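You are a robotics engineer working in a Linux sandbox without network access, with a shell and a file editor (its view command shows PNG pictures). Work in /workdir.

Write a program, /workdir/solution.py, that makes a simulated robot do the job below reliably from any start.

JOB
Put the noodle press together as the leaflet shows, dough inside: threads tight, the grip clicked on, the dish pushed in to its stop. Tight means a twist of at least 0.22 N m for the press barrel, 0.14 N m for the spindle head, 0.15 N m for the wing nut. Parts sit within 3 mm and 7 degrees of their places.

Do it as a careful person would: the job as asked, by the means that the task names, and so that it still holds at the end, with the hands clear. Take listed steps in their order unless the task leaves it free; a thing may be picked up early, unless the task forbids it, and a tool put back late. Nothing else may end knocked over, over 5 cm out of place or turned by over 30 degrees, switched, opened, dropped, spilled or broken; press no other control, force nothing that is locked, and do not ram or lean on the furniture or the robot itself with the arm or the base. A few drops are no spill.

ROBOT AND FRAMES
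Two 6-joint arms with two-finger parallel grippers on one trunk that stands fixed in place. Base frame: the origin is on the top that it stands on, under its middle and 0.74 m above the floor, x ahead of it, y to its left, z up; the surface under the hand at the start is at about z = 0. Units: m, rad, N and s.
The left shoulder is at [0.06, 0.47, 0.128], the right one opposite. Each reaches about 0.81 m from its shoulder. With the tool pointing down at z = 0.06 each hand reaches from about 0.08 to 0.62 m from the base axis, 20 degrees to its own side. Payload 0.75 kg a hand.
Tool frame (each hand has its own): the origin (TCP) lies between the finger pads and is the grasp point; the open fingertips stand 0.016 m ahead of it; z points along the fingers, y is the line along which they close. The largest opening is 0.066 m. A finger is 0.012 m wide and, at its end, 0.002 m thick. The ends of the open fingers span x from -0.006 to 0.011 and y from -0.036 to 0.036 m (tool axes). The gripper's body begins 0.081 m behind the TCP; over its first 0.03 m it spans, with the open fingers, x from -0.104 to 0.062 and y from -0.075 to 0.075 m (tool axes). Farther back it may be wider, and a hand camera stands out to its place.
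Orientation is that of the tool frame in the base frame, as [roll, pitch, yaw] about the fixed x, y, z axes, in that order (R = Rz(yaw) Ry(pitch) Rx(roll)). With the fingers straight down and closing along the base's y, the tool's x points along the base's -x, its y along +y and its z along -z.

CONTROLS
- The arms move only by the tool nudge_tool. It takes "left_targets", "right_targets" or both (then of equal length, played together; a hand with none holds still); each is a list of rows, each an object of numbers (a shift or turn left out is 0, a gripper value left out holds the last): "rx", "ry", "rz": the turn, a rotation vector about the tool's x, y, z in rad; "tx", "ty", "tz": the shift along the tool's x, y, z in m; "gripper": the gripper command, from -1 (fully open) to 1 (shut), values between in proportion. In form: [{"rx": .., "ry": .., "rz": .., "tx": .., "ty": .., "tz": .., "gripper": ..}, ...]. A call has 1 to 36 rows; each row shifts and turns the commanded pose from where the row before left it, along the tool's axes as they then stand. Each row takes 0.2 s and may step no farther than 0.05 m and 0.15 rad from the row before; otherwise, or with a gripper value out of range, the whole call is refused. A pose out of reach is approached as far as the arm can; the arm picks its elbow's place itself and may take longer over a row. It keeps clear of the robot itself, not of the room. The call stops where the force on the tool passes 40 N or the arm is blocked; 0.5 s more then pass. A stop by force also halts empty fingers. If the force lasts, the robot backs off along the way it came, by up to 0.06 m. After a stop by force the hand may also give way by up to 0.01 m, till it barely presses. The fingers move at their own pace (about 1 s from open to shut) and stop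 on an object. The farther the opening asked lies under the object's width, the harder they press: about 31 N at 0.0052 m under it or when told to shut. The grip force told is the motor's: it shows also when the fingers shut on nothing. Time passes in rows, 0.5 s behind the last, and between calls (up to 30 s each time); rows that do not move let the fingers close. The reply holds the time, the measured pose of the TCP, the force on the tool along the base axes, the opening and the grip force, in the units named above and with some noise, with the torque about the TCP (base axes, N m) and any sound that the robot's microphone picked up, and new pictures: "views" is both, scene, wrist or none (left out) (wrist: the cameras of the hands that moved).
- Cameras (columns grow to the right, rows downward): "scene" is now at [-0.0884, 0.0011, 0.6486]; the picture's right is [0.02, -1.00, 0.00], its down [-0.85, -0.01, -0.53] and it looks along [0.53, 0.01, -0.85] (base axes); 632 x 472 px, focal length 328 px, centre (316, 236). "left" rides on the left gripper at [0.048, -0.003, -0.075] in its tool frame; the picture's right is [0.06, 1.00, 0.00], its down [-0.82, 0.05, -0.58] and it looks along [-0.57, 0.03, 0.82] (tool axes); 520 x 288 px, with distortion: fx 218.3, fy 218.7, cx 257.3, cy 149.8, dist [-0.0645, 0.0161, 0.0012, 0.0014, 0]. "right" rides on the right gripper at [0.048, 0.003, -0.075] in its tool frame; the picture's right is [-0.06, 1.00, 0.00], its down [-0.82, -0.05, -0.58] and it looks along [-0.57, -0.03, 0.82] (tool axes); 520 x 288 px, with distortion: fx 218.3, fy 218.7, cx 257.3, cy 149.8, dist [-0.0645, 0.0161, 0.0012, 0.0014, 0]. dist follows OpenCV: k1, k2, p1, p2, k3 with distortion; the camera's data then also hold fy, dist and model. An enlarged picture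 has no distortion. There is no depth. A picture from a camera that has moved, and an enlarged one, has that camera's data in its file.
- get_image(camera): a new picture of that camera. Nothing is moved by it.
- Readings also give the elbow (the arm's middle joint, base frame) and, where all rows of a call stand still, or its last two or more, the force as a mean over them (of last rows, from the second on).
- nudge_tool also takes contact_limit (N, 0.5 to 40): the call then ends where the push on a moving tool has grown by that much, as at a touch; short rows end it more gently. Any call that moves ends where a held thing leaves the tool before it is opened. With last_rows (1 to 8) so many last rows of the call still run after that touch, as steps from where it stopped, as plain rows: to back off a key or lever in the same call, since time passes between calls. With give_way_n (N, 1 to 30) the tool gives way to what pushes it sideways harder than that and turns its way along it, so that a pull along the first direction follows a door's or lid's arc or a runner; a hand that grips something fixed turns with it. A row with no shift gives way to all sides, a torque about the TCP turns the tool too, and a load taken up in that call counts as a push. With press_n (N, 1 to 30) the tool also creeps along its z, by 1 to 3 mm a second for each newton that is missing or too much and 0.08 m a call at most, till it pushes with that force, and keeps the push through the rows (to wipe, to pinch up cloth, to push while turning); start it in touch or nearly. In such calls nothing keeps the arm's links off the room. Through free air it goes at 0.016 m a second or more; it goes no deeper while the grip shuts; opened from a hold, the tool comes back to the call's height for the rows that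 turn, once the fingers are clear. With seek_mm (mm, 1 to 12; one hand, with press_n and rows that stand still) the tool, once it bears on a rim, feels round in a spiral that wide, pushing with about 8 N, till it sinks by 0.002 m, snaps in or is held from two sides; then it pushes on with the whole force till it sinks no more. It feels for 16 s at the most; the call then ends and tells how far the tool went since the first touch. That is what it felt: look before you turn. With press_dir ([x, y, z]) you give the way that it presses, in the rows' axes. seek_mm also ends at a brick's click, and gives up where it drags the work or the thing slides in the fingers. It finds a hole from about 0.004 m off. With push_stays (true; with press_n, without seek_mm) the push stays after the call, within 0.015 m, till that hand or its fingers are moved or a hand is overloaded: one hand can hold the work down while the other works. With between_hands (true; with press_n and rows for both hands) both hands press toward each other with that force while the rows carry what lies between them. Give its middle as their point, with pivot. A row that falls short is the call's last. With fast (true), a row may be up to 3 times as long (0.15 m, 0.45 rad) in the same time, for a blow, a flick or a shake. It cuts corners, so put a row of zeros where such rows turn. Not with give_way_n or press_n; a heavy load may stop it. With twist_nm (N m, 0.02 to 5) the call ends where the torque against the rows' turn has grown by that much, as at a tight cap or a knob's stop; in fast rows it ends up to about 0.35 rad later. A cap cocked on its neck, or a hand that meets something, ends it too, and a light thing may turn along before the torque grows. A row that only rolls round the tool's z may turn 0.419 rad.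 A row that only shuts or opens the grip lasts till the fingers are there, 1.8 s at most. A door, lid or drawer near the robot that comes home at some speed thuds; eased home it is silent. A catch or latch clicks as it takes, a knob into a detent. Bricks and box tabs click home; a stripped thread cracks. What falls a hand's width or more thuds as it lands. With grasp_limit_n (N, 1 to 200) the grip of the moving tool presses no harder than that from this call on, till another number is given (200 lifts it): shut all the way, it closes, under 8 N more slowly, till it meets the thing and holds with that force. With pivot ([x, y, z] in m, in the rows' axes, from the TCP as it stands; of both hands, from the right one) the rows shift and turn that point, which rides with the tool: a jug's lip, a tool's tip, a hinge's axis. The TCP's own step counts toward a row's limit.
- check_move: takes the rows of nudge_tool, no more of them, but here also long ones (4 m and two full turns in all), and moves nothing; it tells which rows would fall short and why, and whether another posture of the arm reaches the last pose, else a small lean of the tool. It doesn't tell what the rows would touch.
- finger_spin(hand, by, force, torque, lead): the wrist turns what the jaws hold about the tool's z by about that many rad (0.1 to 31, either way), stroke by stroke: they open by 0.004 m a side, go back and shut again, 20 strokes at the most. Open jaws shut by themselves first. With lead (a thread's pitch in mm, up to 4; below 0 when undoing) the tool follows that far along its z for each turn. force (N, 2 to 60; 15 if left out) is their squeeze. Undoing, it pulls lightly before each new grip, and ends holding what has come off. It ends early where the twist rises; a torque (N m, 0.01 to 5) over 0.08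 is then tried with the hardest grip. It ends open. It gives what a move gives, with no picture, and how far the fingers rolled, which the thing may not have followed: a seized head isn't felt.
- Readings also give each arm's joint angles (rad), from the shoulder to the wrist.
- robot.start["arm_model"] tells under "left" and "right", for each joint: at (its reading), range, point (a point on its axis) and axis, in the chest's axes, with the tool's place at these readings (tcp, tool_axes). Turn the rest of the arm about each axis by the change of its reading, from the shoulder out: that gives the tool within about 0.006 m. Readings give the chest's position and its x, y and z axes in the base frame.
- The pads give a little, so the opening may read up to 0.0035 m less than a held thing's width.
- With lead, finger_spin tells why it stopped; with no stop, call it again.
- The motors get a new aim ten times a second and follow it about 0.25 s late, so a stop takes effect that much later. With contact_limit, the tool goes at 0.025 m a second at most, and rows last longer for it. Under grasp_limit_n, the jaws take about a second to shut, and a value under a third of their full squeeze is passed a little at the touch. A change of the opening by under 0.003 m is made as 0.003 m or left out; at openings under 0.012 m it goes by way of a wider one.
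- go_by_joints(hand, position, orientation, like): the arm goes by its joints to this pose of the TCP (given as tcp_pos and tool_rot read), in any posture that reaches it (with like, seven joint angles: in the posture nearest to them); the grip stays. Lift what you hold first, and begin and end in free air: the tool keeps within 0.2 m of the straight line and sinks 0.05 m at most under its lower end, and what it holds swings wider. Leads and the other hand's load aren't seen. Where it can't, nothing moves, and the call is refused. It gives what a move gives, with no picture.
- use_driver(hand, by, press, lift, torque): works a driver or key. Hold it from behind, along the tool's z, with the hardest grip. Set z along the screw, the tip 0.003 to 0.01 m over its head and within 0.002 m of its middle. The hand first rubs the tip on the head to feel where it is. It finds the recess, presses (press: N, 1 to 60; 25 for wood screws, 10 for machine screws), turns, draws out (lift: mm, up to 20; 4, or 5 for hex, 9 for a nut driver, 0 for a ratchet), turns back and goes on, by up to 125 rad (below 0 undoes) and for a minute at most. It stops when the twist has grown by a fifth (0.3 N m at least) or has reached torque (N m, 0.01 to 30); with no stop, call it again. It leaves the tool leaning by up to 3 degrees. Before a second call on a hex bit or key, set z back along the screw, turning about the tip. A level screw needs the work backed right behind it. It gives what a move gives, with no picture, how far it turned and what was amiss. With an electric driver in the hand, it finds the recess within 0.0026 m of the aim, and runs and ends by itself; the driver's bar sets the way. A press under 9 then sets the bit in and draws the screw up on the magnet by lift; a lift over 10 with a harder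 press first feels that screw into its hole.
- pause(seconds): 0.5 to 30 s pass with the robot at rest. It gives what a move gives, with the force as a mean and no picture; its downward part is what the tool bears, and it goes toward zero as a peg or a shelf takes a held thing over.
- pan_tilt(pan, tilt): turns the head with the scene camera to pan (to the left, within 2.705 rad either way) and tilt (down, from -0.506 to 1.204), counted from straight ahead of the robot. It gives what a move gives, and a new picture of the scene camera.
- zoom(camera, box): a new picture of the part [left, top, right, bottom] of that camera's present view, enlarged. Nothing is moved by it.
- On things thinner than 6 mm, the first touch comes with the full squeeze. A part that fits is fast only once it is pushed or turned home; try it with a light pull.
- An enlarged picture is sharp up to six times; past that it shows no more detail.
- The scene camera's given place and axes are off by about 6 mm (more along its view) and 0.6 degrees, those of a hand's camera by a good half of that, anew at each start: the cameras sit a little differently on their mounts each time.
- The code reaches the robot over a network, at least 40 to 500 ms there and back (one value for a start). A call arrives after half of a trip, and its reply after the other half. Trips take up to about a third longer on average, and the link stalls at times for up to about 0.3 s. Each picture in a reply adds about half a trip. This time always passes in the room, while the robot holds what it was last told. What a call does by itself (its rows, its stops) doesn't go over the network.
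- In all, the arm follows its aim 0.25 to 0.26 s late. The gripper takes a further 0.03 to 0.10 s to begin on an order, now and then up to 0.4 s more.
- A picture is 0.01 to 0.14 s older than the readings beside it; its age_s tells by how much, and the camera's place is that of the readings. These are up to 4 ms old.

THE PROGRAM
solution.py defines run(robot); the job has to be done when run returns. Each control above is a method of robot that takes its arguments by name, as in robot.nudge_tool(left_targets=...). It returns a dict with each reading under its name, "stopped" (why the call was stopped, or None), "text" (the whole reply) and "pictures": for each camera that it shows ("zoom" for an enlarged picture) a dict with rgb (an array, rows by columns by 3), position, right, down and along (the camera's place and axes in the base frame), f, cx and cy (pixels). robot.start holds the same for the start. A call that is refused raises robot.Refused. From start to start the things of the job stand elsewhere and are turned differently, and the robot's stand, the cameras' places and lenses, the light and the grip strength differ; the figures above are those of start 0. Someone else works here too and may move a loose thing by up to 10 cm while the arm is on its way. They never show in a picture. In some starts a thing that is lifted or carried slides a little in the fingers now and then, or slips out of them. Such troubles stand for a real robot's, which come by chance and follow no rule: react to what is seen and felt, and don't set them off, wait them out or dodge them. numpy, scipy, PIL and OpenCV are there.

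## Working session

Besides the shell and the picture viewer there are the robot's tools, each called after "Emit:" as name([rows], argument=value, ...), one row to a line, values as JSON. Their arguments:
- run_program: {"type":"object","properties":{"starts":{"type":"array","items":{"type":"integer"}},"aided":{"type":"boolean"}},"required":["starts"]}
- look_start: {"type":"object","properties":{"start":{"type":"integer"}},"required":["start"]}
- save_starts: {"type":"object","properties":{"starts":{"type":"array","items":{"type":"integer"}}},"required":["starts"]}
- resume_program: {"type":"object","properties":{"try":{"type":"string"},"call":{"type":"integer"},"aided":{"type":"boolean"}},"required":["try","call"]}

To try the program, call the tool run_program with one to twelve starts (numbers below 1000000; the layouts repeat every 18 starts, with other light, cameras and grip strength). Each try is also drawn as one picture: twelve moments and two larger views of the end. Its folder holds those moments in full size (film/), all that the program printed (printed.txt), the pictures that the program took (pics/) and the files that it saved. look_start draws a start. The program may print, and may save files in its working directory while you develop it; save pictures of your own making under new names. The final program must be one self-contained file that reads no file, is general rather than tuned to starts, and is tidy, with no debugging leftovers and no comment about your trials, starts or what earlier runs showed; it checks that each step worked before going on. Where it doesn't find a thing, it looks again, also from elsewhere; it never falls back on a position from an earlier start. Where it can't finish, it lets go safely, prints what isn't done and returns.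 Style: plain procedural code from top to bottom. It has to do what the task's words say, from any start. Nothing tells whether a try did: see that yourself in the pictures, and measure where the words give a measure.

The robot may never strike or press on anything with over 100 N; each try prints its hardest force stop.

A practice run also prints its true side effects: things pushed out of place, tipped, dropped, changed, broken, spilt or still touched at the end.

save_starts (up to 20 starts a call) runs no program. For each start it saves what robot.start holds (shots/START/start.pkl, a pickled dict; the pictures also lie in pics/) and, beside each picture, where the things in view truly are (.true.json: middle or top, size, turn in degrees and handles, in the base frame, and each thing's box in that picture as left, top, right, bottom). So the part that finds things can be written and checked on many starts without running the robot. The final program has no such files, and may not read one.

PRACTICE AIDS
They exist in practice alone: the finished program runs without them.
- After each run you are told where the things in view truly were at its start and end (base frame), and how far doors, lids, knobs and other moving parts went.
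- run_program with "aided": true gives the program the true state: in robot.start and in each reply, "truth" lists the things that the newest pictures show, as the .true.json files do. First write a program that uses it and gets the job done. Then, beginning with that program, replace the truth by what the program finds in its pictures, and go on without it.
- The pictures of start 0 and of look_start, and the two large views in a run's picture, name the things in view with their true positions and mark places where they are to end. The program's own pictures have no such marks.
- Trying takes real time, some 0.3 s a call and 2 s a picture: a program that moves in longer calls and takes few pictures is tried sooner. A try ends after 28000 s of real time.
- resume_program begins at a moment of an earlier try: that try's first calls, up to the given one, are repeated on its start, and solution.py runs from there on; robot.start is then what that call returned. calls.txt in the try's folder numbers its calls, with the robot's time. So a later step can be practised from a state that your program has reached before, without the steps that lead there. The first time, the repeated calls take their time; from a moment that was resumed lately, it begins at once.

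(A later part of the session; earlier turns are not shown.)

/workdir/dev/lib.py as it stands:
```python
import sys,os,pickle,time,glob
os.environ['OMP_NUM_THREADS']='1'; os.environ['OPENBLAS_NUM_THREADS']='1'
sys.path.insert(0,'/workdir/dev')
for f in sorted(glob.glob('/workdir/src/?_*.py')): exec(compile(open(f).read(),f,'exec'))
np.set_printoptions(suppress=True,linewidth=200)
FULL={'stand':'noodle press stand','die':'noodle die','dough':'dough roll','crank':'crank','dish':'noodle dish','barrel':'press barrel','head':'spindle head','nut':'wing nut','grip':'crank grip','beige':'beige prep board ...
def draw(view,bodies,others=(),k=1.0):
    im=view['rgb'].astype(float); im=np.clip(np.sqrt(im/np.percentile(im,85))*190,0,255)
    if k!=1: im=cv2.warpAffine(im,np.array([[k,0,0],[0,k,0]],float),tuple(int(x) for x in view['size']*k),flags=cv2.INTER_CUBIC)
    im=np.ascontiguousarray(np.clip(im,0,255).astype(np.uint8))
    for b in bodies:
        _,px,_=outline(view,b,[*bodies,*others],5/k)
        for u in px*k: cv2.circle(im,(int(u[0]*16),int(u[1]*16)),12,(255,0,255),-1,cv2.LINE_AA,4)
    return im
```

```bash
cd /workdir && ls && wc -l src/*.py && ls runs | tail -8 && cat dev/build.py && cat dev/full.py
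```

```text
data
dev
old
pics
runs
shots
solution.py
src
start0
   85 src/a_head.py
  109 src/b_shape.py
   44 src/c_arm.py
  184 src/d_fit.py
  245 src/e_belief.py
  202 src/f_find.py
  240 src/g_move.py
  312 src/h_hold.py
  517 src/i_steps.py
  128 src/j_run.py
 2066 total
030_start0
031_start0
032_start0
033_start0
034_start0
034_start1
034_start2
034_start3
# build.py final | dev [extra.py]
import sys,glob
src=''.join(open(f).read() for f in sorted(glob.glob('/workdir/src/?_*.py')))
if sys.argv[1]=='final':
    open('/workdir/solution.py','w').write(src)
else:
    lib=open('/workdir/dev/lib.py').read().replace("for f in sorted(glob.glob('/workdir/src/?_*.py')): exec(compile(open(f).read(),f,'exec'))\n",'')
    h=open('/workdir/dev/h.py').read().replace("exec(open('/workdir/dev/lib.py').read())\n",'')
    extra=''.join(open(f).read() for f in ['/workdir/dev/full.py']+sys.argv[2:])
    open('/workdir/solution.py','w').write(src+'\n# ---- DEV\n'+lib+h+extra)
print(len(open('/workdir/solution.py').read().split('\n')),'lines')
import traceback,builtins
H.auto=True; H.setbacks=0; H.most=6; H.resume=None; H.stop=None
class Enough(Exception): pass
def print(*a,**k):
    if 'file' in k: return builtins.print(*a,**k)
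    log('PRINT',*a); builtins.print(H.n,'t%.0f'%H.t,*a); H.setbacks+=1
    if H.setbacks>H.most: raise Enough()
_carry_out=carry_out
def carry_out(title,*a):
    log('STEP',title)
    if title==H.stop: raise Enough()
    return _carry_out(title,*a)
def _traced(fn):
    def g(*a,**k):
        log('  DO',fn.__name__,*[x if isinstance(x,str) else '%s%+.0f c%.1f'%(x['hand'][0].upper(),x.get('tilt',0)/DEG,x['cost']) if isinstance(x,dict) else fp(x) if getattr(x,'shape',0)==(4,4) else '' for x in a])
        return fn(*a,**k)
    g.__name__=fn.__name__; return g
for _n in ('take','set_down','drag_stand','screw','release_on','put_away','search','locate','lower'): globals()[_n]=_traced(globals()[_n])
_require=require
def require(name,good,*a):
    log('  MISFIT',name,f1(misfit_of(name)),good); return _require(name,good,*a)
_run=run
def run(robot):
    t0=time.process_time()
    try:
        if H.resume:
            restore(robot,*H.resume[:2]); link.setdefault('reserved',np.zeros((0,2)))
            if callable(H.resume[2]): return H.resume[2]()
            left=list(STEPS); left=left[left.index(H.resume[2]):]
            while left and carry_out(left[0],STEPS[left[0]]): left.pop(0)
            free_hands()
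            for h in SIDE: park(h)
        else: _run(robot)
    except Enough: pass
    except Exception:
        log(traceback.format_exc()); builtins.print(traceback.format_exc()[-700:])
    finally:
        state(); log('END cpu %.0f'%(time.process_time()-t0))
```

```bash
cd /workdir && cat src/a_head.py src/b_shape.py src/c_arm.py
```

```text
"""Assembles the noodle press with two arms, guided by 3D models fitted to the pictures."""
import functools

import cv2
import numpy as np
from scipy.spatial import ConvexHull
from scipy.spatial.transform import Rotation

cv2.setNumThreads(1)
MM = 0.001
DEG = np.pi / 180
UP = np.array([0.0, 0.0, 1.0])
RANDOM = np.random.default_rng(0)


# ---------------------------------------------------------------- poses

def turn(vector):
    return cv2.Rodrigues(np.asarray(vector, float))[0]


def turn_of(matrix):
    return Rotation.from_matrix(matrix[:3, :3]).as_rotvec()


def pose(matrix=np.eye(3), place=(0, 0, 0)):
    out = np.zeros((4, 4))
    out[:3, :3], out[:3, 3], out[3, 3] = matrix[:3, :3], place, 1
    return out


def shift(x=0.0, y=0.0, z=0.0):
    return pose(place=(x, y, z))


def about_x(angle):
    return pose(turn([angle, 0, 0]))


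def about_y(angle):
    return pose(turn([0, angle, 0]))


def about_z(angle):
    return pose(turn([0, 0, angle]))


def nudged(twist):
    """The pose for a small shift and turn, given as six numbers."""
    return pose(turn(twist[3:]), twist[:3])


def inverse(frame):
    return pose(frame[:3, :3].T, -frame[:3, :3].T @ frame[:3, 3])


def carry(frame, points):
    return np.asarray(points, float) @ frame[:3, :3].T + frame[:3, 3]


def unit(vector):
    return vector / (np.linalg.norm(vector, axis=-1, keepdims=True) + 1e-12)


def angle_between(a, b):
    return float(np.arccos(np.clip(unit(a) @ unit(b), -1, 1)))


def aligning(a, b):
    """The smallest turn that takes direction a to direction b."""
    return pose(turn(unit(np.cross(a, b)) * angle_between(a, b)))


def yaw_of(frame):
    return float(np.arctan2(frame[1, 0], frame[0, 0]))


def wrap(angle, period=2 * np.pi):
    return (angle + period / 2) % period - period / 2


def gap(a, b):
    """Distance and angle between two poses."""
    return float(np.linalg.norm(a[:3, 3] - b[:3, 3])), float(np.linalg.norm(turn_of(inverse(a) @ b)))


# ---------------------------------------------------------------- shapes, in mm

def circle(radius, z, x=0.0, y=0.0):
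    angles = np.linspace(0, 2 * np.pi, 40 if radius > 14 else 20, endpoint=False)
    radius = radius * (1.002 if radius > 14 else 1.008)
    return np.c_[x + radius * np.cos(angles), y + radius * np.sin(angles), np.full(len(angles), z)]


def lathe(*profile, x=0.0):
    return np.vstack([circle(radius, z, x) for radius, z in profile])


def box(x0, x1, y0, y1, z0, z1):
    return np.array([(x, y, z) for x in (x0, x1) for y in (y0, y1) for z in (z0, z1)], float)


def rounded(corners, z):
    """Outline round four corners (x, y, radius), counterclockwise from the +x +y one."""
    return np.array([(x + r * np.cos(a), y + r * np.sin(a), z) for k, (x, y, r) in enumerate(corners)
                     for a in (k + np.linspace(0, 1, 6)) * np.pi / 2])


def oblong(half_x, half_y, radius, z):
    x, y = half_x - radius, half_y - radius
    return rounded([(x, y, radius), (-x, y, radius), (-x, -y, radius), (x, -y, radius)], z)


def square(half, z):
    return np.array([(half, half, z), (-half, half, z), (-half, -half, z), (half, -half, z)])


def model(solids, marks=()):
    """Edges and convex hulls of (material, points) solids; marks are (outline, facing) on flat faces."""
    edges, hulls = [], []
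    for index, (material, points) in enumerate(solids):
        points = points * MM
        hull = ConvexHull(points)
        normals = hull.equations[:, :3]
        for face, neighbours in enumerate(hull.neighbors):
            for corner, other in enumerate(neighbours):
                bend = normals[face] @ normals[other]
                if other > face and bend < 0.9999:
                    a, b = np.delete(hull.simplices[face], corner)
                    edges.append([*points[a], *points[b], *normals[face], *normals[other], bend < 0.6, index])
        middle = (points.min(0) + points.max(0)) / 2
        hulls.append({"planes": np.unique(hull.equations.round(6), axis=0), "middle": middle, "points": points,
                      "radius": np.linalg.norm(points - middle, axis=1).max(), "material": material})
    for points, facing in marks:
        for a, b in zip(points * MM, np.roll(points, 1, 0) * MM):
            edges.append([*a, *b, 0, 0, facing, 0, 0, facing, True, -1])
    points = np.vstack([hull["points"] for hull in hulls])
    middle = (points.min(0) + points.max(0)) / 2
    return {"edges": np.array(edges), "hulls": hulls, "points": points, "middle": middle,
            "radius": np.linalg.norm(points - middle, axis=1).max()}


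def finger_section(x0, x1, y0, y1, z, side):
    return np.array([(x, side * y, z) for x in (x0, x1) for y in (y0, y1)])


def finger(side):
    """A finger with its pad at y = 0; only the outline of its tip is used for fitting."""
    tip, neck = finger_section(-2.2, 7.5, 0.1, 1.3, 16, side), finger_section(-10.7, 14.2, 2.1, 14.2, -15, side)
    root = finger_section(-24, 25, 4, 28, -50, side)
    shape = model([("black", np.vstack([tip, neck])), ("black", np.vstack([neck, root]))])
    shape["edges"] = shape["edges"][shape["edges"][:, [2, 5]].max(1) > 0]
    return shape


CRANK_PLAN = [(60, 1.2, 8), (-6, 5.8, 5.8), (-6, -5.8, 5.8), (60, -1.2, 8)]
WING = [(6.9, 1.9), (13.2, 4.2), (19.9, 14.1), (18.9, 21), (11, 20.9), (5.3, 11.9)]
SHAPES = {
    "stand": model([("teal", box(-55.8, 100.4, -65.6, 65.6, 0, 8.5)), ("teal", box(-32, 32, -49.9, 49.9, 35.7, 44.7)),
                    ("teal", box(-32, 32, 40.2, 49.9, 8.5, 35.7)), ("teal", box(-32, 32, -49.9, -40.2, 8.5, 35.7)),
                    ("teal", box(-45.4, -39.4, -39.7, 39.7, 8.5, 18.1)), ("grey", lathe((24.5, 44.7), (24.5, 56)))],
                   [(circle(20.1, 56), 1)]),
    "beige": model([("beige", np.vstack([oblong(115, 140, 6, z) for z in (0, 8)]))]),
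    "blue": model([("blue", np.vstack([oblong(115, 140, 6, z) for z in (0, 8)])),
                   ("wood", box(-87.5, -52.5, 45.9, 54, 8, 16)), ("wood", box(-87.5, -52.5, 80.9, 88.8, 8, 16))]),
    "leaflet": model([("grey", np.array([(x + back, y, z) for x, z in ((0, 4), (150, 264)) for y in (-210, 210)
                                         for back in (0, 1)]))]),
    "dish": model([("grey", np.vstack([oblong(60.9, 29.5, 7.7, 0), oblong(65.2, 34.2, 12, 5.7),
                                       oblong(68.2, 37.2, 15, 20)]))], [(oblong(65.4, 34.4, 12.2, 20), 1)]),
    "head": model([("brass", lathe((28.9, 6.1), (28.9, 22.4), (26.2, 24.3))), ("red", lathe((20.5, 0), (20.5, 5.2))),
                   ("brass", lathe((11, 24.3), (11, 29.5))), ("grey", lathe((5.7, 29.5), (5.7, 51.2))),
                   ("grey", lathe((11, 51.2), (11, 54.4))), ("grey", lathe((5, 54.4), (5, 66.5))),
                   ("grey", lathe((2.95, 66.5), (2.95, 80.6), (2, 82)))], [(circle(26.3, 6.1), -1)]),
    "dough": model([("grey", lathe((18.7, 0), (20.3, 2.1), (20.3, 35.9), (18.7, 38)))]),
    "barrel": model([("grey", lathe((28.9, 0), (28.9, 21.4))), ("grey", lathe((25.1, 21.4), (25.1, 74), (24.7, 75)))],
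                    [(circle(21.5, 75), 1), (circle(26.4, 0), -1)]),
    "die": model([("brass", lathe((24.1, 3.7), (24.1, 10))), ("brass", lathe((19, 0), (19, 3.7)))]),
    "crank": model([("teal", np.vstack([rounded(CRANK_PLAN, z) for z in (0, 14.6)])),
                    ("grey", lathe((3.8, 14.6), (3.8, 32.5), (2.8, 34), x=57.2))],
                   [(square(4.4, 14.6), 1), (square(4.4, 0), -1)]),
    "grip": model([("wood", lathe((10.5, 0), (10.5, 21))),
                   ("wood", lathe((10.5, 21), (11.9, 26.1), (10.9, 31.1), (6.5, 34)))], [(circle(5.3, 0), -1)]),
    "nut": model([("brass", lathe((8.4, 0), (8.4, 13)))]
                 + [("brass", np.array([(side * x, y, z) for x, z in WING for y in (-1.6, 1.6)])) for side in (1, -1)],
                 [(circle(3.2, 13), 1), (circle(4.2, 0), -1)]),
}
SQUARE = model([("grey", box(-4, 4, -4, 4, 54.4, 66.6))])
FINGERS = {side: finger(side) for side in (1, -1)}


@functools.cache
def squashed_dough(width):
    """The dough as fingers at this opening (mm) flatten it along its y."""
    return model([("grey", SHAPES["dough"]["points"] / MM * [1, np.clip((width + 0.6) / 40.6, 0.7, 1), 1])])

# ---------------------------------------------------------------- the arms' geometry

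SIDE = {"left": 1, "right": -1}
DOWN = about_y(np.pi)
UPPER_ARM, CRANKED, FOREARM, HAND = 0.3059, 0.1974, 0.3, 0.2
JOINT_RANGE = np.array([[-3.05, 3.05], [-1.81, 1.22], [0.03, 3.1], [-3.05, 3.05], [-1.83, 2.19], [-3.05, 3.05]])


def shoulder(hand):
    return np.array([0.06, 0.47 * SIDE[hand], 0.128])


def links_of(hand, joints):
    """The frames of the six joints, each turning about its z, and of the tool."""
    way, flat = -SIDE[hand], about_x(-np.pi / 2)
    waist = shift(*shoulder(hand)) @ about_z(way * joints[0])
    upper = waist @ about_y(joints[1] + CRANKED)
    elbow = upper @ shift(z=UPPER_ARM) @ about_y(joints[2] - CRANKED)
    forearm = elbow @ shift(z=FOREARM) @ about_z(way * joints[3])
    wrist = forearm @ about_y(joints[4])
    spin = wrist @ about_z(way * joints[5])
    flip = DOWN if way < 0 else np.eye(4)
    return [waist @ flip, upper @ flat, elbow @ flat, forearm @ flip, wrist @ flat, spin @ flip, spin @ shift(z=HAND)]


def forward(hand, joints):
    return links_of(hand, joints)[-1]


def backward(hand, tool):
    """Joint angles for a tool pose, with the wrist bent down; None where it is too far."""
    way = -SIDE[hand]
    x, y, z = tool[:3, 3] - HAND * tool[:3, 2] - shoulder(hand)
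    span = np.sqrt(x * x + y * y + z * z)
    if not 0.05 < span < UPPER_ARM + FOREARM:
        return None
    inner = np.arccos((UPPER_ARM ** 2 + span ** 2 - FOREARM ** 2) / (2 * UPPER_ARM * span))
    elbow = np.arccos((span ** 2 - UPPER_ARM ** 2 - FOREARM ** 2) / (2 * UPPER_ARM * FOREARM))
    heading, lift = np.arctan2(y, x), np.arctan2(np.hypot(x, y), z) - inner
    m = (about_z(heading) @ about_y(lift + elbow))[:3, :3].T @ tool[:3, :3]
    return np.array([way * heading, lift - CRANKED, elbow + CRANKED, way * np.arctan2(m[1, 2], m[0, 2]),
                     np.arccos(np.clip(m[2, 2], -1, 1)), way * np.arctan2(m[2, 1], -m[2, 0])])
```

```bash
cd /workdir && cat src/d_fit.py src/e_belief.py
```

```text
# ---------------------------------------------------------------- fitting models to pictures

def make_view(picture):
    axes = np.c_[picture["right"], picture["down"], picture["along"]]
    frame = pose(Rotation.from_matrix(axes).as_matrix(), picture["position"])
    tones = cv2.GaussianBlur(np.sqrt(picture["rgb"].astype(np.float32) + 6), (0, 0), 0.8)
    tones = np.dstack([tones.mean(2), tones[..., 0] - tones[..., 1], tones[..., 2] - tones[..., 1]])
    return {"pose": frame, "f": picture["f"], "centre": np.array([picture["cx"], picture["cy"]]) - 0.5,
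            "rgb": picture["rgb"], "tones": tones, "size": np.array(tones.shape[1::-1]), "responses": {}}


def project(view, points):
    local = carry(inverse(view["pose"]), points)
    return view["centre"] + view["f"] * local[..., :2] / np.maximum(local[..., 2:], 1e-3)


def on_plane(view, pixels, z):
    pixels = np.asarray(pixels, float)
    rays = np.concatenate([(pixels - view["centre"]) / view["f"], np.ones_like(pixels[..., :1])], -1)
    rays = rays @ view["pose"][:3, :3].T
    return view["pose"][:3, 3] + rays * (z - view["pose"][2, 3]) / np.minimum(rays[..., 2:], -1e-3)


def middle_of(body):
    return carry(body["pose"], body["model"]["middle"])


def hidden(eye, points, body, own=None):
    """Which points the body hides from the eye; own tells the hull that each point lies on."""
    back = inverse(body["pose"])
    eye, points = carry(back, eye), carry(back, points)
    rays = points - eye
    lengths = np.linalg.norm(rays, axis=1)
    out = np.zeros(len(points), bool)

    def passing(ball):
        reach = np.clip(rays @ (ball["middle"] - eye) / lengths ** 2, 0, 1)
        return np.linalg.norm(eye + rays * reach[:, None] - ball["middle"], axis=1) < ball["radius"]

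    if not passing(body["model"]).any():
        return out
    for index, hull in enumerate(body["model"]["hulls"]):
        near = np.flatnonzero(passing(hull) & ~out & (own != index))
        if len(near):
            normals, offsets = hull["planes"][:, :3], hull["planes"][:, 3] + body.get("skin", 0.15 * MM)
            rate = rays[near] @ normals.T
            cross = -(normals @ eye + offsets) / np.where(np.abs(rate) < 1e-12, 1e-12, rate)
            enter = np.where(rate < 0, cross, 0).max(1)
            leave = np.where(rate >= 0, cross, 1).min(1)
            out[near] = enter < np.minimum(leave, 1)
    return out


def outline(view, body, others=(), spacing=5.0):
    """Points on the body's visible edges, with their pixels and the edges' normals in the picture."""
    edges = body["model"]["edges"]
    eye = carry(inverse(body["pose"]), view["pose"][:3, 3])
    sight = eye - edges[:, :3]
    first, second = (sight * edges[:, 6:9]).sum(1) > 0, (sight * edges[:, 9:12]).sum(1) > 0
    edges = edges[(first != second) | (first & (edges[:, 12] > 0))]
    start, run = edges[:, :3], edges[:, 3:6] - edges[:, :3]
    sight = start + run / 2 - eye
    lengths = view["f"] * np.linalg.norm(np.cross(run, sight), axis=1) / (sight ** 2).sum(1)
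    ends = np.cumsum(np.minimum(lengths, 2000))
    along = np.arange(spacing / 2, ends[-1:].sum(), spacing)
    index = np.searchsorted(ends, along)
    share = 1 - (ends[index] - along) / np.minimum(lengths[index], 2000)
    points = carry(body["pose"], start[index] + run[index] * share[:, None])
    pixels = project(view, points)
    keep = np.flatnonzero(((pixels > 3) & (pixels < view["size"] - 4)).all(1))
    keep = keep[~hidden(view["pose"][:3, 3], points[keep], body, edges[index[keep], 13])]
    for other in others:
        if other is not body and len(keep):
            keep = keep[~hidden(view["pose"][:3, 3], points[keep], other)]
    points, pixels, index = points[keep], pixels[keep], index[keep]
    tangents = unit(project(view, points + 1e-4 * unit(run[index]) @ body["pose"][:3, :3].T) - pixels)
    return points, pixels, tangents[:, ::-1] * [1, -1]


def edges_across(view, pixels, normals, reach):
    """The strongest few edges on each normal: their offsets in pixels and strengths from 0 to 1."""
    steps = np.arange(-reach - 4, reach + 5, dtype=np.float32)
    lines = pixels[:, None] + steps[None, :, None] * normals[:, None]
    tangents = (normals[:, ::-1] * [1, -1])[:, None]
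    profile = sum(cv2.remap(view["tones"], (lines + side * tangents).astype(np.float32), None, cv2.INTER_LINEAR,
                            borderMode=cv2.BORDER_REPLICATE) for side in (-2, 0, 2)) / 3
    slope = np.linalg.norm(profile[:, 2:] - profile[:, :-2], axis=2)
    left, mid, right = slope[:, 2:-4], slope[:, 3:-3], slope[:, 4:-2]
    sharp = mid - 0.7 * np.minimum(slope[:, :-6], slope[:, 6:])
    strength = np.where((mid >= left) & (mid > right), sharp ** 2 / (sharp ** 2 + 0.35 ** 2), 0)
    offsets = steps[4:-4] + (left - right) / np.minimum(2 * (left - 2 * mid + right), -1e-6)
    best = np.argsort(-strength, axis=1)[:, :4]
    return np.take_along_axis(offsets, best, 1), np.take_along_axis(strength, best, 1)


def agreement(view, body, others=()):
    """The share of the body's visible edges that the picture shows, and their length in pixels."""
    _, pixels, normals = outline(view, body, others, 4.0)
    if len(pixels) < 6:
        return 0.0, 0.0
    offsets, strengths = edges_across(view, pixels, normals, 3)
    return float((strengths * np.exp(-0.5 * (offsets / 1.2) ** 2)).max(1).mean()), len(pixels) * 4.0


def displaced(bodies, twists):
    """Copies of the bodies, each shifted and turned about its middle by its six numbers (base axes)."""
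    return [{**body, "pose": shift(*middle_of(body)) @ nudged(twist) @ shift(*-middle_of(body)) @ body["pose"]}
            for body, twist in zip(bodies, twists.reshape(-1, 6))]


def edge_points(view, bodies, others, spacing):
    """The bodies' edge pixels, their normals, and how the pixels move with the bodies' twists."""
    pixels, normals, motions = [], [], []
    for index, body in enumerate(bodies):
        points, where, across = outline(view, body, [*bodies, *others], spacing)
        local = carry(inverse(view["pose"]), points)
        slopes = view["pose"][:3, :2].T - (local[:, :2] / local[:, 2:])[..., None] * view["pose"][:3, 2]
        slopes = slopes * view["f"] / local[:, 2, None, None]
        motion = np.zeros((len(points), 2, 6 * len(bodies)))
        motion[..., 6 * index:6 * index + 6] = np.dstack([slopes, np.cross((points - middle_of(body))[:, None], slopes)])
        pixels.append(where), normals.append(across), motions.append(motion)
    return np.vstack(pixels), np.vstack(normals), np.vstack(motions)


def responses(view, cell):
    """For eight directions, how well an edge of that direction suits each cell of the picture."""
    if cell not in view["responses"]:
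        tones = cv2.resize(view["tones"], None, fx=1 / cell, fy=1 / cell, interpolation=cv2.INTER_AREA)
        dx, dy = cv2.Sobel(tones, -1, 1, 0) / 4, cv2.Sobel(tones, -1, 0, 1) / 4
        xx, xy, yy = (dx * dx).sum(2), (dx * dy).sum(2), (dy * dy).sum(2)
        maps = [np.maximum((xx - yy) * np.cos(a) + 2 * xy * np.sin(a), 0) ** 2 / (xx + yy + 1e-6) / (xx + yy + 0.25)
                for a in np.arange(8) * np.pi / 4]
        maps = np.array([cv2.GaussianBlur(cv2.dilate(m.astype(np.float32), np.ones((3, 3))), (0, 0), 0.9) for m in maps])
        view["responses"][cell] = np.pad(maps - 0.5 * maps.mean(0), ((0, 0), (1, 1), (1, 1)))
    return view["responses"][cell]


def guesses(view, bodies, prior, others=(), count=2400):
    """Twists drawn from the prior that lay the bodies' edges best on the picture's: (score, twists), best first."""
    pixels, normals, motions = edge_points(view, bodies, others, 6.0)
    keep = RANDOM.permutation(len(pixels))[:140]
    root = np.linalg.cholesky(prior)
    pixels, normals, modes = pixels[keep], normals[keep], motions[keep] @ root
    sway = np.sqrt((modes ** 2).sum() / max(2 * len(keep), 1))
    if sway < 2.5:
        return [(0.0, np.zeros(len(prior)))]
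    cell = 1 if sway < 7 else 2 if sway < 25 else 3
    maps = responses(view, cell)
    directions = np.round(np.arctan2(normals[:, 1], normals[:, 0]) / np.pi * 8).astype(int) % 8
    draws = np.vstack([np.zeros(len(prior)), 1.2 * RANDOM.standard_normal((count, len(prior)))])
    for scatter in (0.3, 0.15, 0):
        moved = (modes.reshape(-1, len(prior)) @ draws.T).reshape(len(pixels), 2, -1)
        cells = ((pixels[..., None] + moved + 0.5) / cell + 1).astype(int)
        scores = maps[directions[:, None], cells[:, 1].clip(0, maps.shape[1] - 1),
                      cells[:, 0].clip(0, maps.shape[2] - 1)].mean(0)
        best = []
        for index in np.argsort(-scores)[:60]:
            if len(best) < 4 and all(np.abs(moved[..., index] - moved[..., k]).mean() > 2 * cell for k in best):
                best.append(index)
        if scatter:
            around = np.repeat(draws[best], count // 8, 0)
            draws = np.vstack([draws[best], around + scatter * RANDOM.standard_normal(around.shape)])
    return [(float(scores[index]), root @ draws[index]) for index in best]


def fit(view, bodies, prior, twists, others=(), reaches=(8, 5, 3)):
    """From a guess on, finds the twists that lay the bodies' edges on the picture's, and their covariance."""
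    root = np.linalg.cholesky(prior)
    moved, system = np.linalg.solve(root, twists), np.eye(len(prior))
    for reach in reaches:
        pixels, normals, motions = edge_points(view, displaced(bodies, root @ moved), others, 5.0)
        if len(pixels) < 6:
            break
        rows, step = (normals[..., None] * motions).sum(1) @ root, np.zeros(len(prior))
        offsets, strengths = edges_across(view, pixels, normals, reach)
        for width in np.geomspace(0.6 * reach, max(0.2 * reach, 0.7), 6):
            weights = strengths * np.exp(-0.5 * ((offsets - (rows @ step)[:, None]) / width) ** 2)
            total = weights.sum(1) + 1e-9
            trust = total / (total + 0.3) / (width ** 2 + 1.5)
            system = (rows.T * trust) @ rows + np.eye(len(prior))
            step = np.linalg.solve(system, rows.T @ (trust * (weights * offsets).sum(1) / total) - moved)
        moved = moved + step
    return root @ moved, root @ np.linalg.solve(system, root.T)


# ---------------------------------------------------------------- what the robot believes
# One Kalman filter holds the errors of the three cameras and two arms, and the poses of all things.
# An arm's errors: joint offsets (6), base shift (3), a slack that changes with posture (6), camera mount (6).

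SLOTS = {"scene": slice(0, 6), "left": slice(6, 27), "right": slice(27, 48),
         **{name: slice(48 + 6 * k, 54 + 6 * k) for k, name in enumerate(SHAPES)}}
SIZE = 48 + 6 * len(SHAPES)
errors, cov = np.zeros(SIZE), np.zeros((SIZE, SIZE))
link, arms, lenses, things = {}, {"left": {}, "right": {}}, {}, {}


class Setback(Exception):
    """A step did not go as planned; the robot looks again and starts it anew."""


def spread(shifts, turns):
    return np.r_[np.broadcast_to(shifts, 3) * MM, np.broadcast_to(turns, 3) * DEG]


def tool_of(reply, hand):
    return pose(Rotation.from_euler("xyz", reply[hand + "_tool_rot"]).as_matrix(), reply[hand + "_tcp_pos"])


def note_posture(hand, tool):
    joints = backward(hand, tool)
    joints = arms[hand]["joints"] if joints is None else joints
    change = np.linalg.norm(joints - arms[hand]["joints"])
    arms[hand]["joints"] = joints
    if change > 0.002:
        keep, slack = np.exp(-0.02 - change), np.arange(SIZE)[SLOTS[hand]][9:15]
        errors[slack] *= keep
        cov[slack] *= keep
        cov[:, slack] *= keep
        cov[slack, slack] += (1 - keep ** 2) * spread(0.9, 0.25) ** 2


def call(control, **arguments):
    """Uses a control of the robot and takes note of the readings."""
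    try:
        reply = getattr(link["robot"], control)(**arguments)
    except link["robot"].Refused as refusal:
        raise Setback(f"{control} was refused: {refusal}") from None
    for hand in SIDE:
        if hand + "_tcp_pos" in reply:
            note_posture(hand, tool_of(reply, hand))
            arms[hand]["width"] = reply[hand + "_width"]
    return reply


def begin(robot):
    link.update(robot=robot, reserved=np.zeros((0, 2)), turned=0.0)
    for camera, picture in robot.start["pictures"].items():
        view = make_view(picture)
        lenses[camera] = {key: view[key] for key in ("pose", "f", "centre", "size")}
    for hand in SIDE:
        tool = tool_of(robot.start, hand)
        arms[hand].update(joints=backward(hand, tool), aim=backward(hand, tool), width=robot.start[hand + "_width"],
                          mount=inverse(tool) @ lenses[hand]["pose"])
    arm = np.r_[np.array([1, 0.5, 0.6, 2.8, 2.8, 2.8]) * DEG, np.array([9, 6, 3]) * MM,
                spread(0.9, 0.25), spread([2.5, 2, 4], 0.4)]
    cov[:48, :48] = np.diag(np.r_[spread([5, 5, 8], 0.6), arm, arm] ** 2)


def twist_slopes(frame):
    """Turns a twist in the frame's axes into one about the base's origin."""
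    axes = frame[:3, :3]
    return np.block([[axes, np.cross(frame[:3, 3], axes.T).T], [np.zeros((3, 3)), axes]])


def frame_of(name):
    """The true pose of a tool or a thing, and the twist that each error adds to it."""
    if name in SIDE:
        own, slopes = errors[SLOTS[name]], np.zeros((6, SIZE))
        links = [shift(*own[6:9]) @ frame for frame in links_of(name, arms[name]["joints"] + own[:6])]
        tool = links[6] @ nudged(own[9:15])
        axes = [np.r_[np.cross(frame[:3, 3], frame[:3, 2]), frame[:3, 2]] for frame in links[:6]]
        slopes[:, SLOTS[name]] = np.c_[np.transpose(axes), np.eye(6, 3), twist_slopes(tool), np.zeros((6, 6))]
        return tool, slopes
    parent, slopes = frame_of(things[name]["on"]) if things[name]["on"] else (np.eye(4), np.zeros((6, SIZE)))
    frame = parent @ things[name]["local"]
    slopes[:, SLOTS[name]] = twist_slopes(pose(parent, carry(frame, SHAPES[name]["middle"])))
    return frame, slopes


def pose_of(name):
    if name in SIDE:
        return frame_of(name)[0]
    on, local = things[name]["on"], things[name]["local"]
    return pose_of(on) @ local if on else local.copy()


def camera_of(camera):
    if camera in SIDE:
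        tool, slopes = frame_of(camera)
        frame = tool @ arms[camera]["mount"]
    else:
        frame, slopes = lenses[camera]["pose"], np.zeros((6, SIZE))
    mount = slice(SLOTS[camera].stop - 6, SLOTS[camera].stop)
    frame = frame @ nudged(errors[mount])
    slopes[:, mount] = twist_slopes(frame)
    return frame, slopes


def believe(name, frame, on, shifts, turns):
    """Takes the thing to be at this pose, riding on a hand, another thing or None, within mm and degrees."""
    things[name] = {"on": on, "local": inverse(pose_of(on)) @ frame if on else frame}
    cov[SLOTS[name]], cov[:, SLOTS[name]] = 0, 0
    doubt(name, shifts, turns)


def doubt(name, shifts, turns):
    cov[SLOTS[name], SLOTS[name]] += np.diag(spread(shifts, turns) ** 2)


def supposing(poses, question, *arguments):
    """The answer to the question if the things had these poses; a pose of None takes the thing away."""
    present = dict(things)
    for name, frame in poses.items():
        things[name] = {"on": None, "local": frame}
        if frame is None:
            del things[name]
    try:
        return question(*arguments)
    finally:
        things.clear()
        things.update(present)


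def body_of(name):
    (frame, slopes), shape, on = frame_of(name), SHAPES[name], things[name]["on"]
    if name == "dough" and on in SIDE:
        x, y = things[name]["local"][1, :2]
        frame, shape = frame @ about_z(np.arctan2(-x, y)), squashed_dough(round(arms[on]["width"] / MM, 1))
    return {"name": name, "model": shape, "pose": frame, "slopes": slopes}


def fingers_of(hand):
    tool, slopes = frame_of(hand)
    return [{"name": "finger", "model": FINGERS[side], "pose": tool @ shift(y=side * arms[hand]["width"] / 2),
             "slopes": slopes} for side in FINGERS]


def carrier_of(name):
    """The hand that carries the thing, or None."""
    on = things[name]["on"]
    return carrier_of(on) if on in things else on


def snapshot(camera, points=None):
    """A picture enlarged to the points, or of the whole view."""
    lens = {**lenses[camera], "pose": camera_of(camera)[0]}
    middle, share = lens["size"] / 2, 1.0
    if points is not None:
        pixels = project(lens, points).clip(0, lens["size"])
        middle = (pixels.min(0) + pixels.max(0)) / 2
        share = np.clip(((np.ptp(pixels, axis=0) + 12) / lens["size"]).max(), 1 / 3.2 if camera in SIDE else 1 / 6, 1)
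    half = lens["size"] * share / 2
    middle = middle.clip(half, lens["size"] - half)
    window = [int(round(value)) for value in (*(middle - half), *(middle + half))]
    view = make_view(call("zoom", camera=camera, box=window)["pictures"]["zoom"])
    if camera in SIDE:
        note_posture(camera, view["pose"] @ inverse(arms[camera]["mount"]))
    else:
        lenses[camera]["pose"] = view["pose"]
    return {**view, "camera": camera, "pose": camera_of(camera)[0]}


def occluders(view):
    return [body_of(name) for name in things] + (fingers_of(view["camera"]) if view["camera"] in SIDE else [])


def expectation(view, bodies):
    """How the bodies' twists before the camera follow the errors, and the covariance of those twists."""
    eye, own = camera_of(view["camera"])
    slopes, noise = [], np.zeros((6 * len(bodies),) * 2)
    for k, body in enumerate(bodies):
        middle, radius = middle_of(body), body["model"]["radius"]
        slopes.append(twist_slopes(shift(*-middle)) @ (body["slopes"] - own))
        ray = middle - eye[:3, 3]
        blur = (0.3 if body["name"] == "finger" else 0.12) * MM + 0.2 * np.linalg.norm(ray) / view["f"]
        noise[6 * k:6 * k + 3, 6 * k:6 * k + 3] = blur ** 2 * (np.eye(3) + np.outer(ray, ray) / (1.5 * radius) ** 2)
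        noise[6 * k + 3:6 * k + 6, 6 * k + 3:6 * k + 6] = (blur / radius) ** 2 * np.eye(3)
    slopes = np.vstack(slopes)
    return slopes, slopes @ cov @ slopes.T + noise


def learn(slopes, prior, twists, posterior):
    gain = np.linalg.solve(prior, slopes @ cov).T
    change = gain @ twists
    cov[:] -= gain @ (prior - posterior) @ gain.T
    cov[:] = (cov + cov.T) / 2
    errors[:48] += change[:48]
    for name, thing in things.items():
        thing["local"] = displaced([{"model": SHAPES[name], "pose": thing["local"]}], change[SLOTS[name]])[0]["pose"]


def observe(view, bodies):
    """Fits the bodies to the picture and learns from those that it shows; returns their agreements by name."""
    view["pose"] = camera_of(view["camera"])[0]
    others = occluders(view)
    bodies = [body for body in bodies if len(outline(view, body, [other for other in others
                                                                   if other["name"] != body["name"]], 8.0)[0]) > 7]
    if not bodies:
        return {}
    others = [other for other in others if all(other["name"] != body["name"] for body in bodies)]
    slopes, prior = expectation(view, bodies)
    results = []
    for _, guess in guesses(view, bodies, prior, others)[:3]:
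        twists, posterior = fit(view, bodies, prior, guess, others)
        moved = displaced(bodies, twists)
        shares, lengths = np.transpose([agreement(view, body, [*moved, *others]) for body in moved])
        merit = shares @ lengths / max(lengths.sum(), 1) - 0.001 * twists @ np.linalg.solve(prior, twists)
        results.append((merit, shares, twists, posterior))
        if merit > 0.72:
            break
    _, shares, twists, posterior = max(results, key=lambda result: result[0])
    shown = shares > 0.45
    if not shown.any():
        return {}
    if not shown.all():
        bodies, rows = [body for body, good in zip(bodies, shown) if good], np.repeat(shown, 6)
        slopes, prior = slopes[rows], prior[np.ix_(rows, rows)]
        twists, posterior = fit(view, bodies, prior, twists[rows], others, (5, 3))
    learn(slopes, prior, twists, posterior)
    return {body["name"]: share for body, share in zip(bodies, shares[shown])}


def look(camera, points=None):
    """Takes a picture and learns from all that it shows; returns the agreements of the things seen."""
    view, seen = snapshot(camera, points), {}
    if camera in SIDE:
        observe(view, fingers_of(camera))
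    for name in things:
        if things[name]["on"] is None:
            doubt(name, [0.1, 0.1, 0], [0, 0, 0.05])
    for carrier in (*SIDE, None):
        seen |= observe(view, [body_of(name) for name in things if carrier_of(name) == carrier and name != "leaflet"])
    return seen


def points_of(name, margin=0.0):
    points = carry(pose_of(name), SHAPES[name]["points"])
    return points + margin * unit(points - points.mean(0))
```

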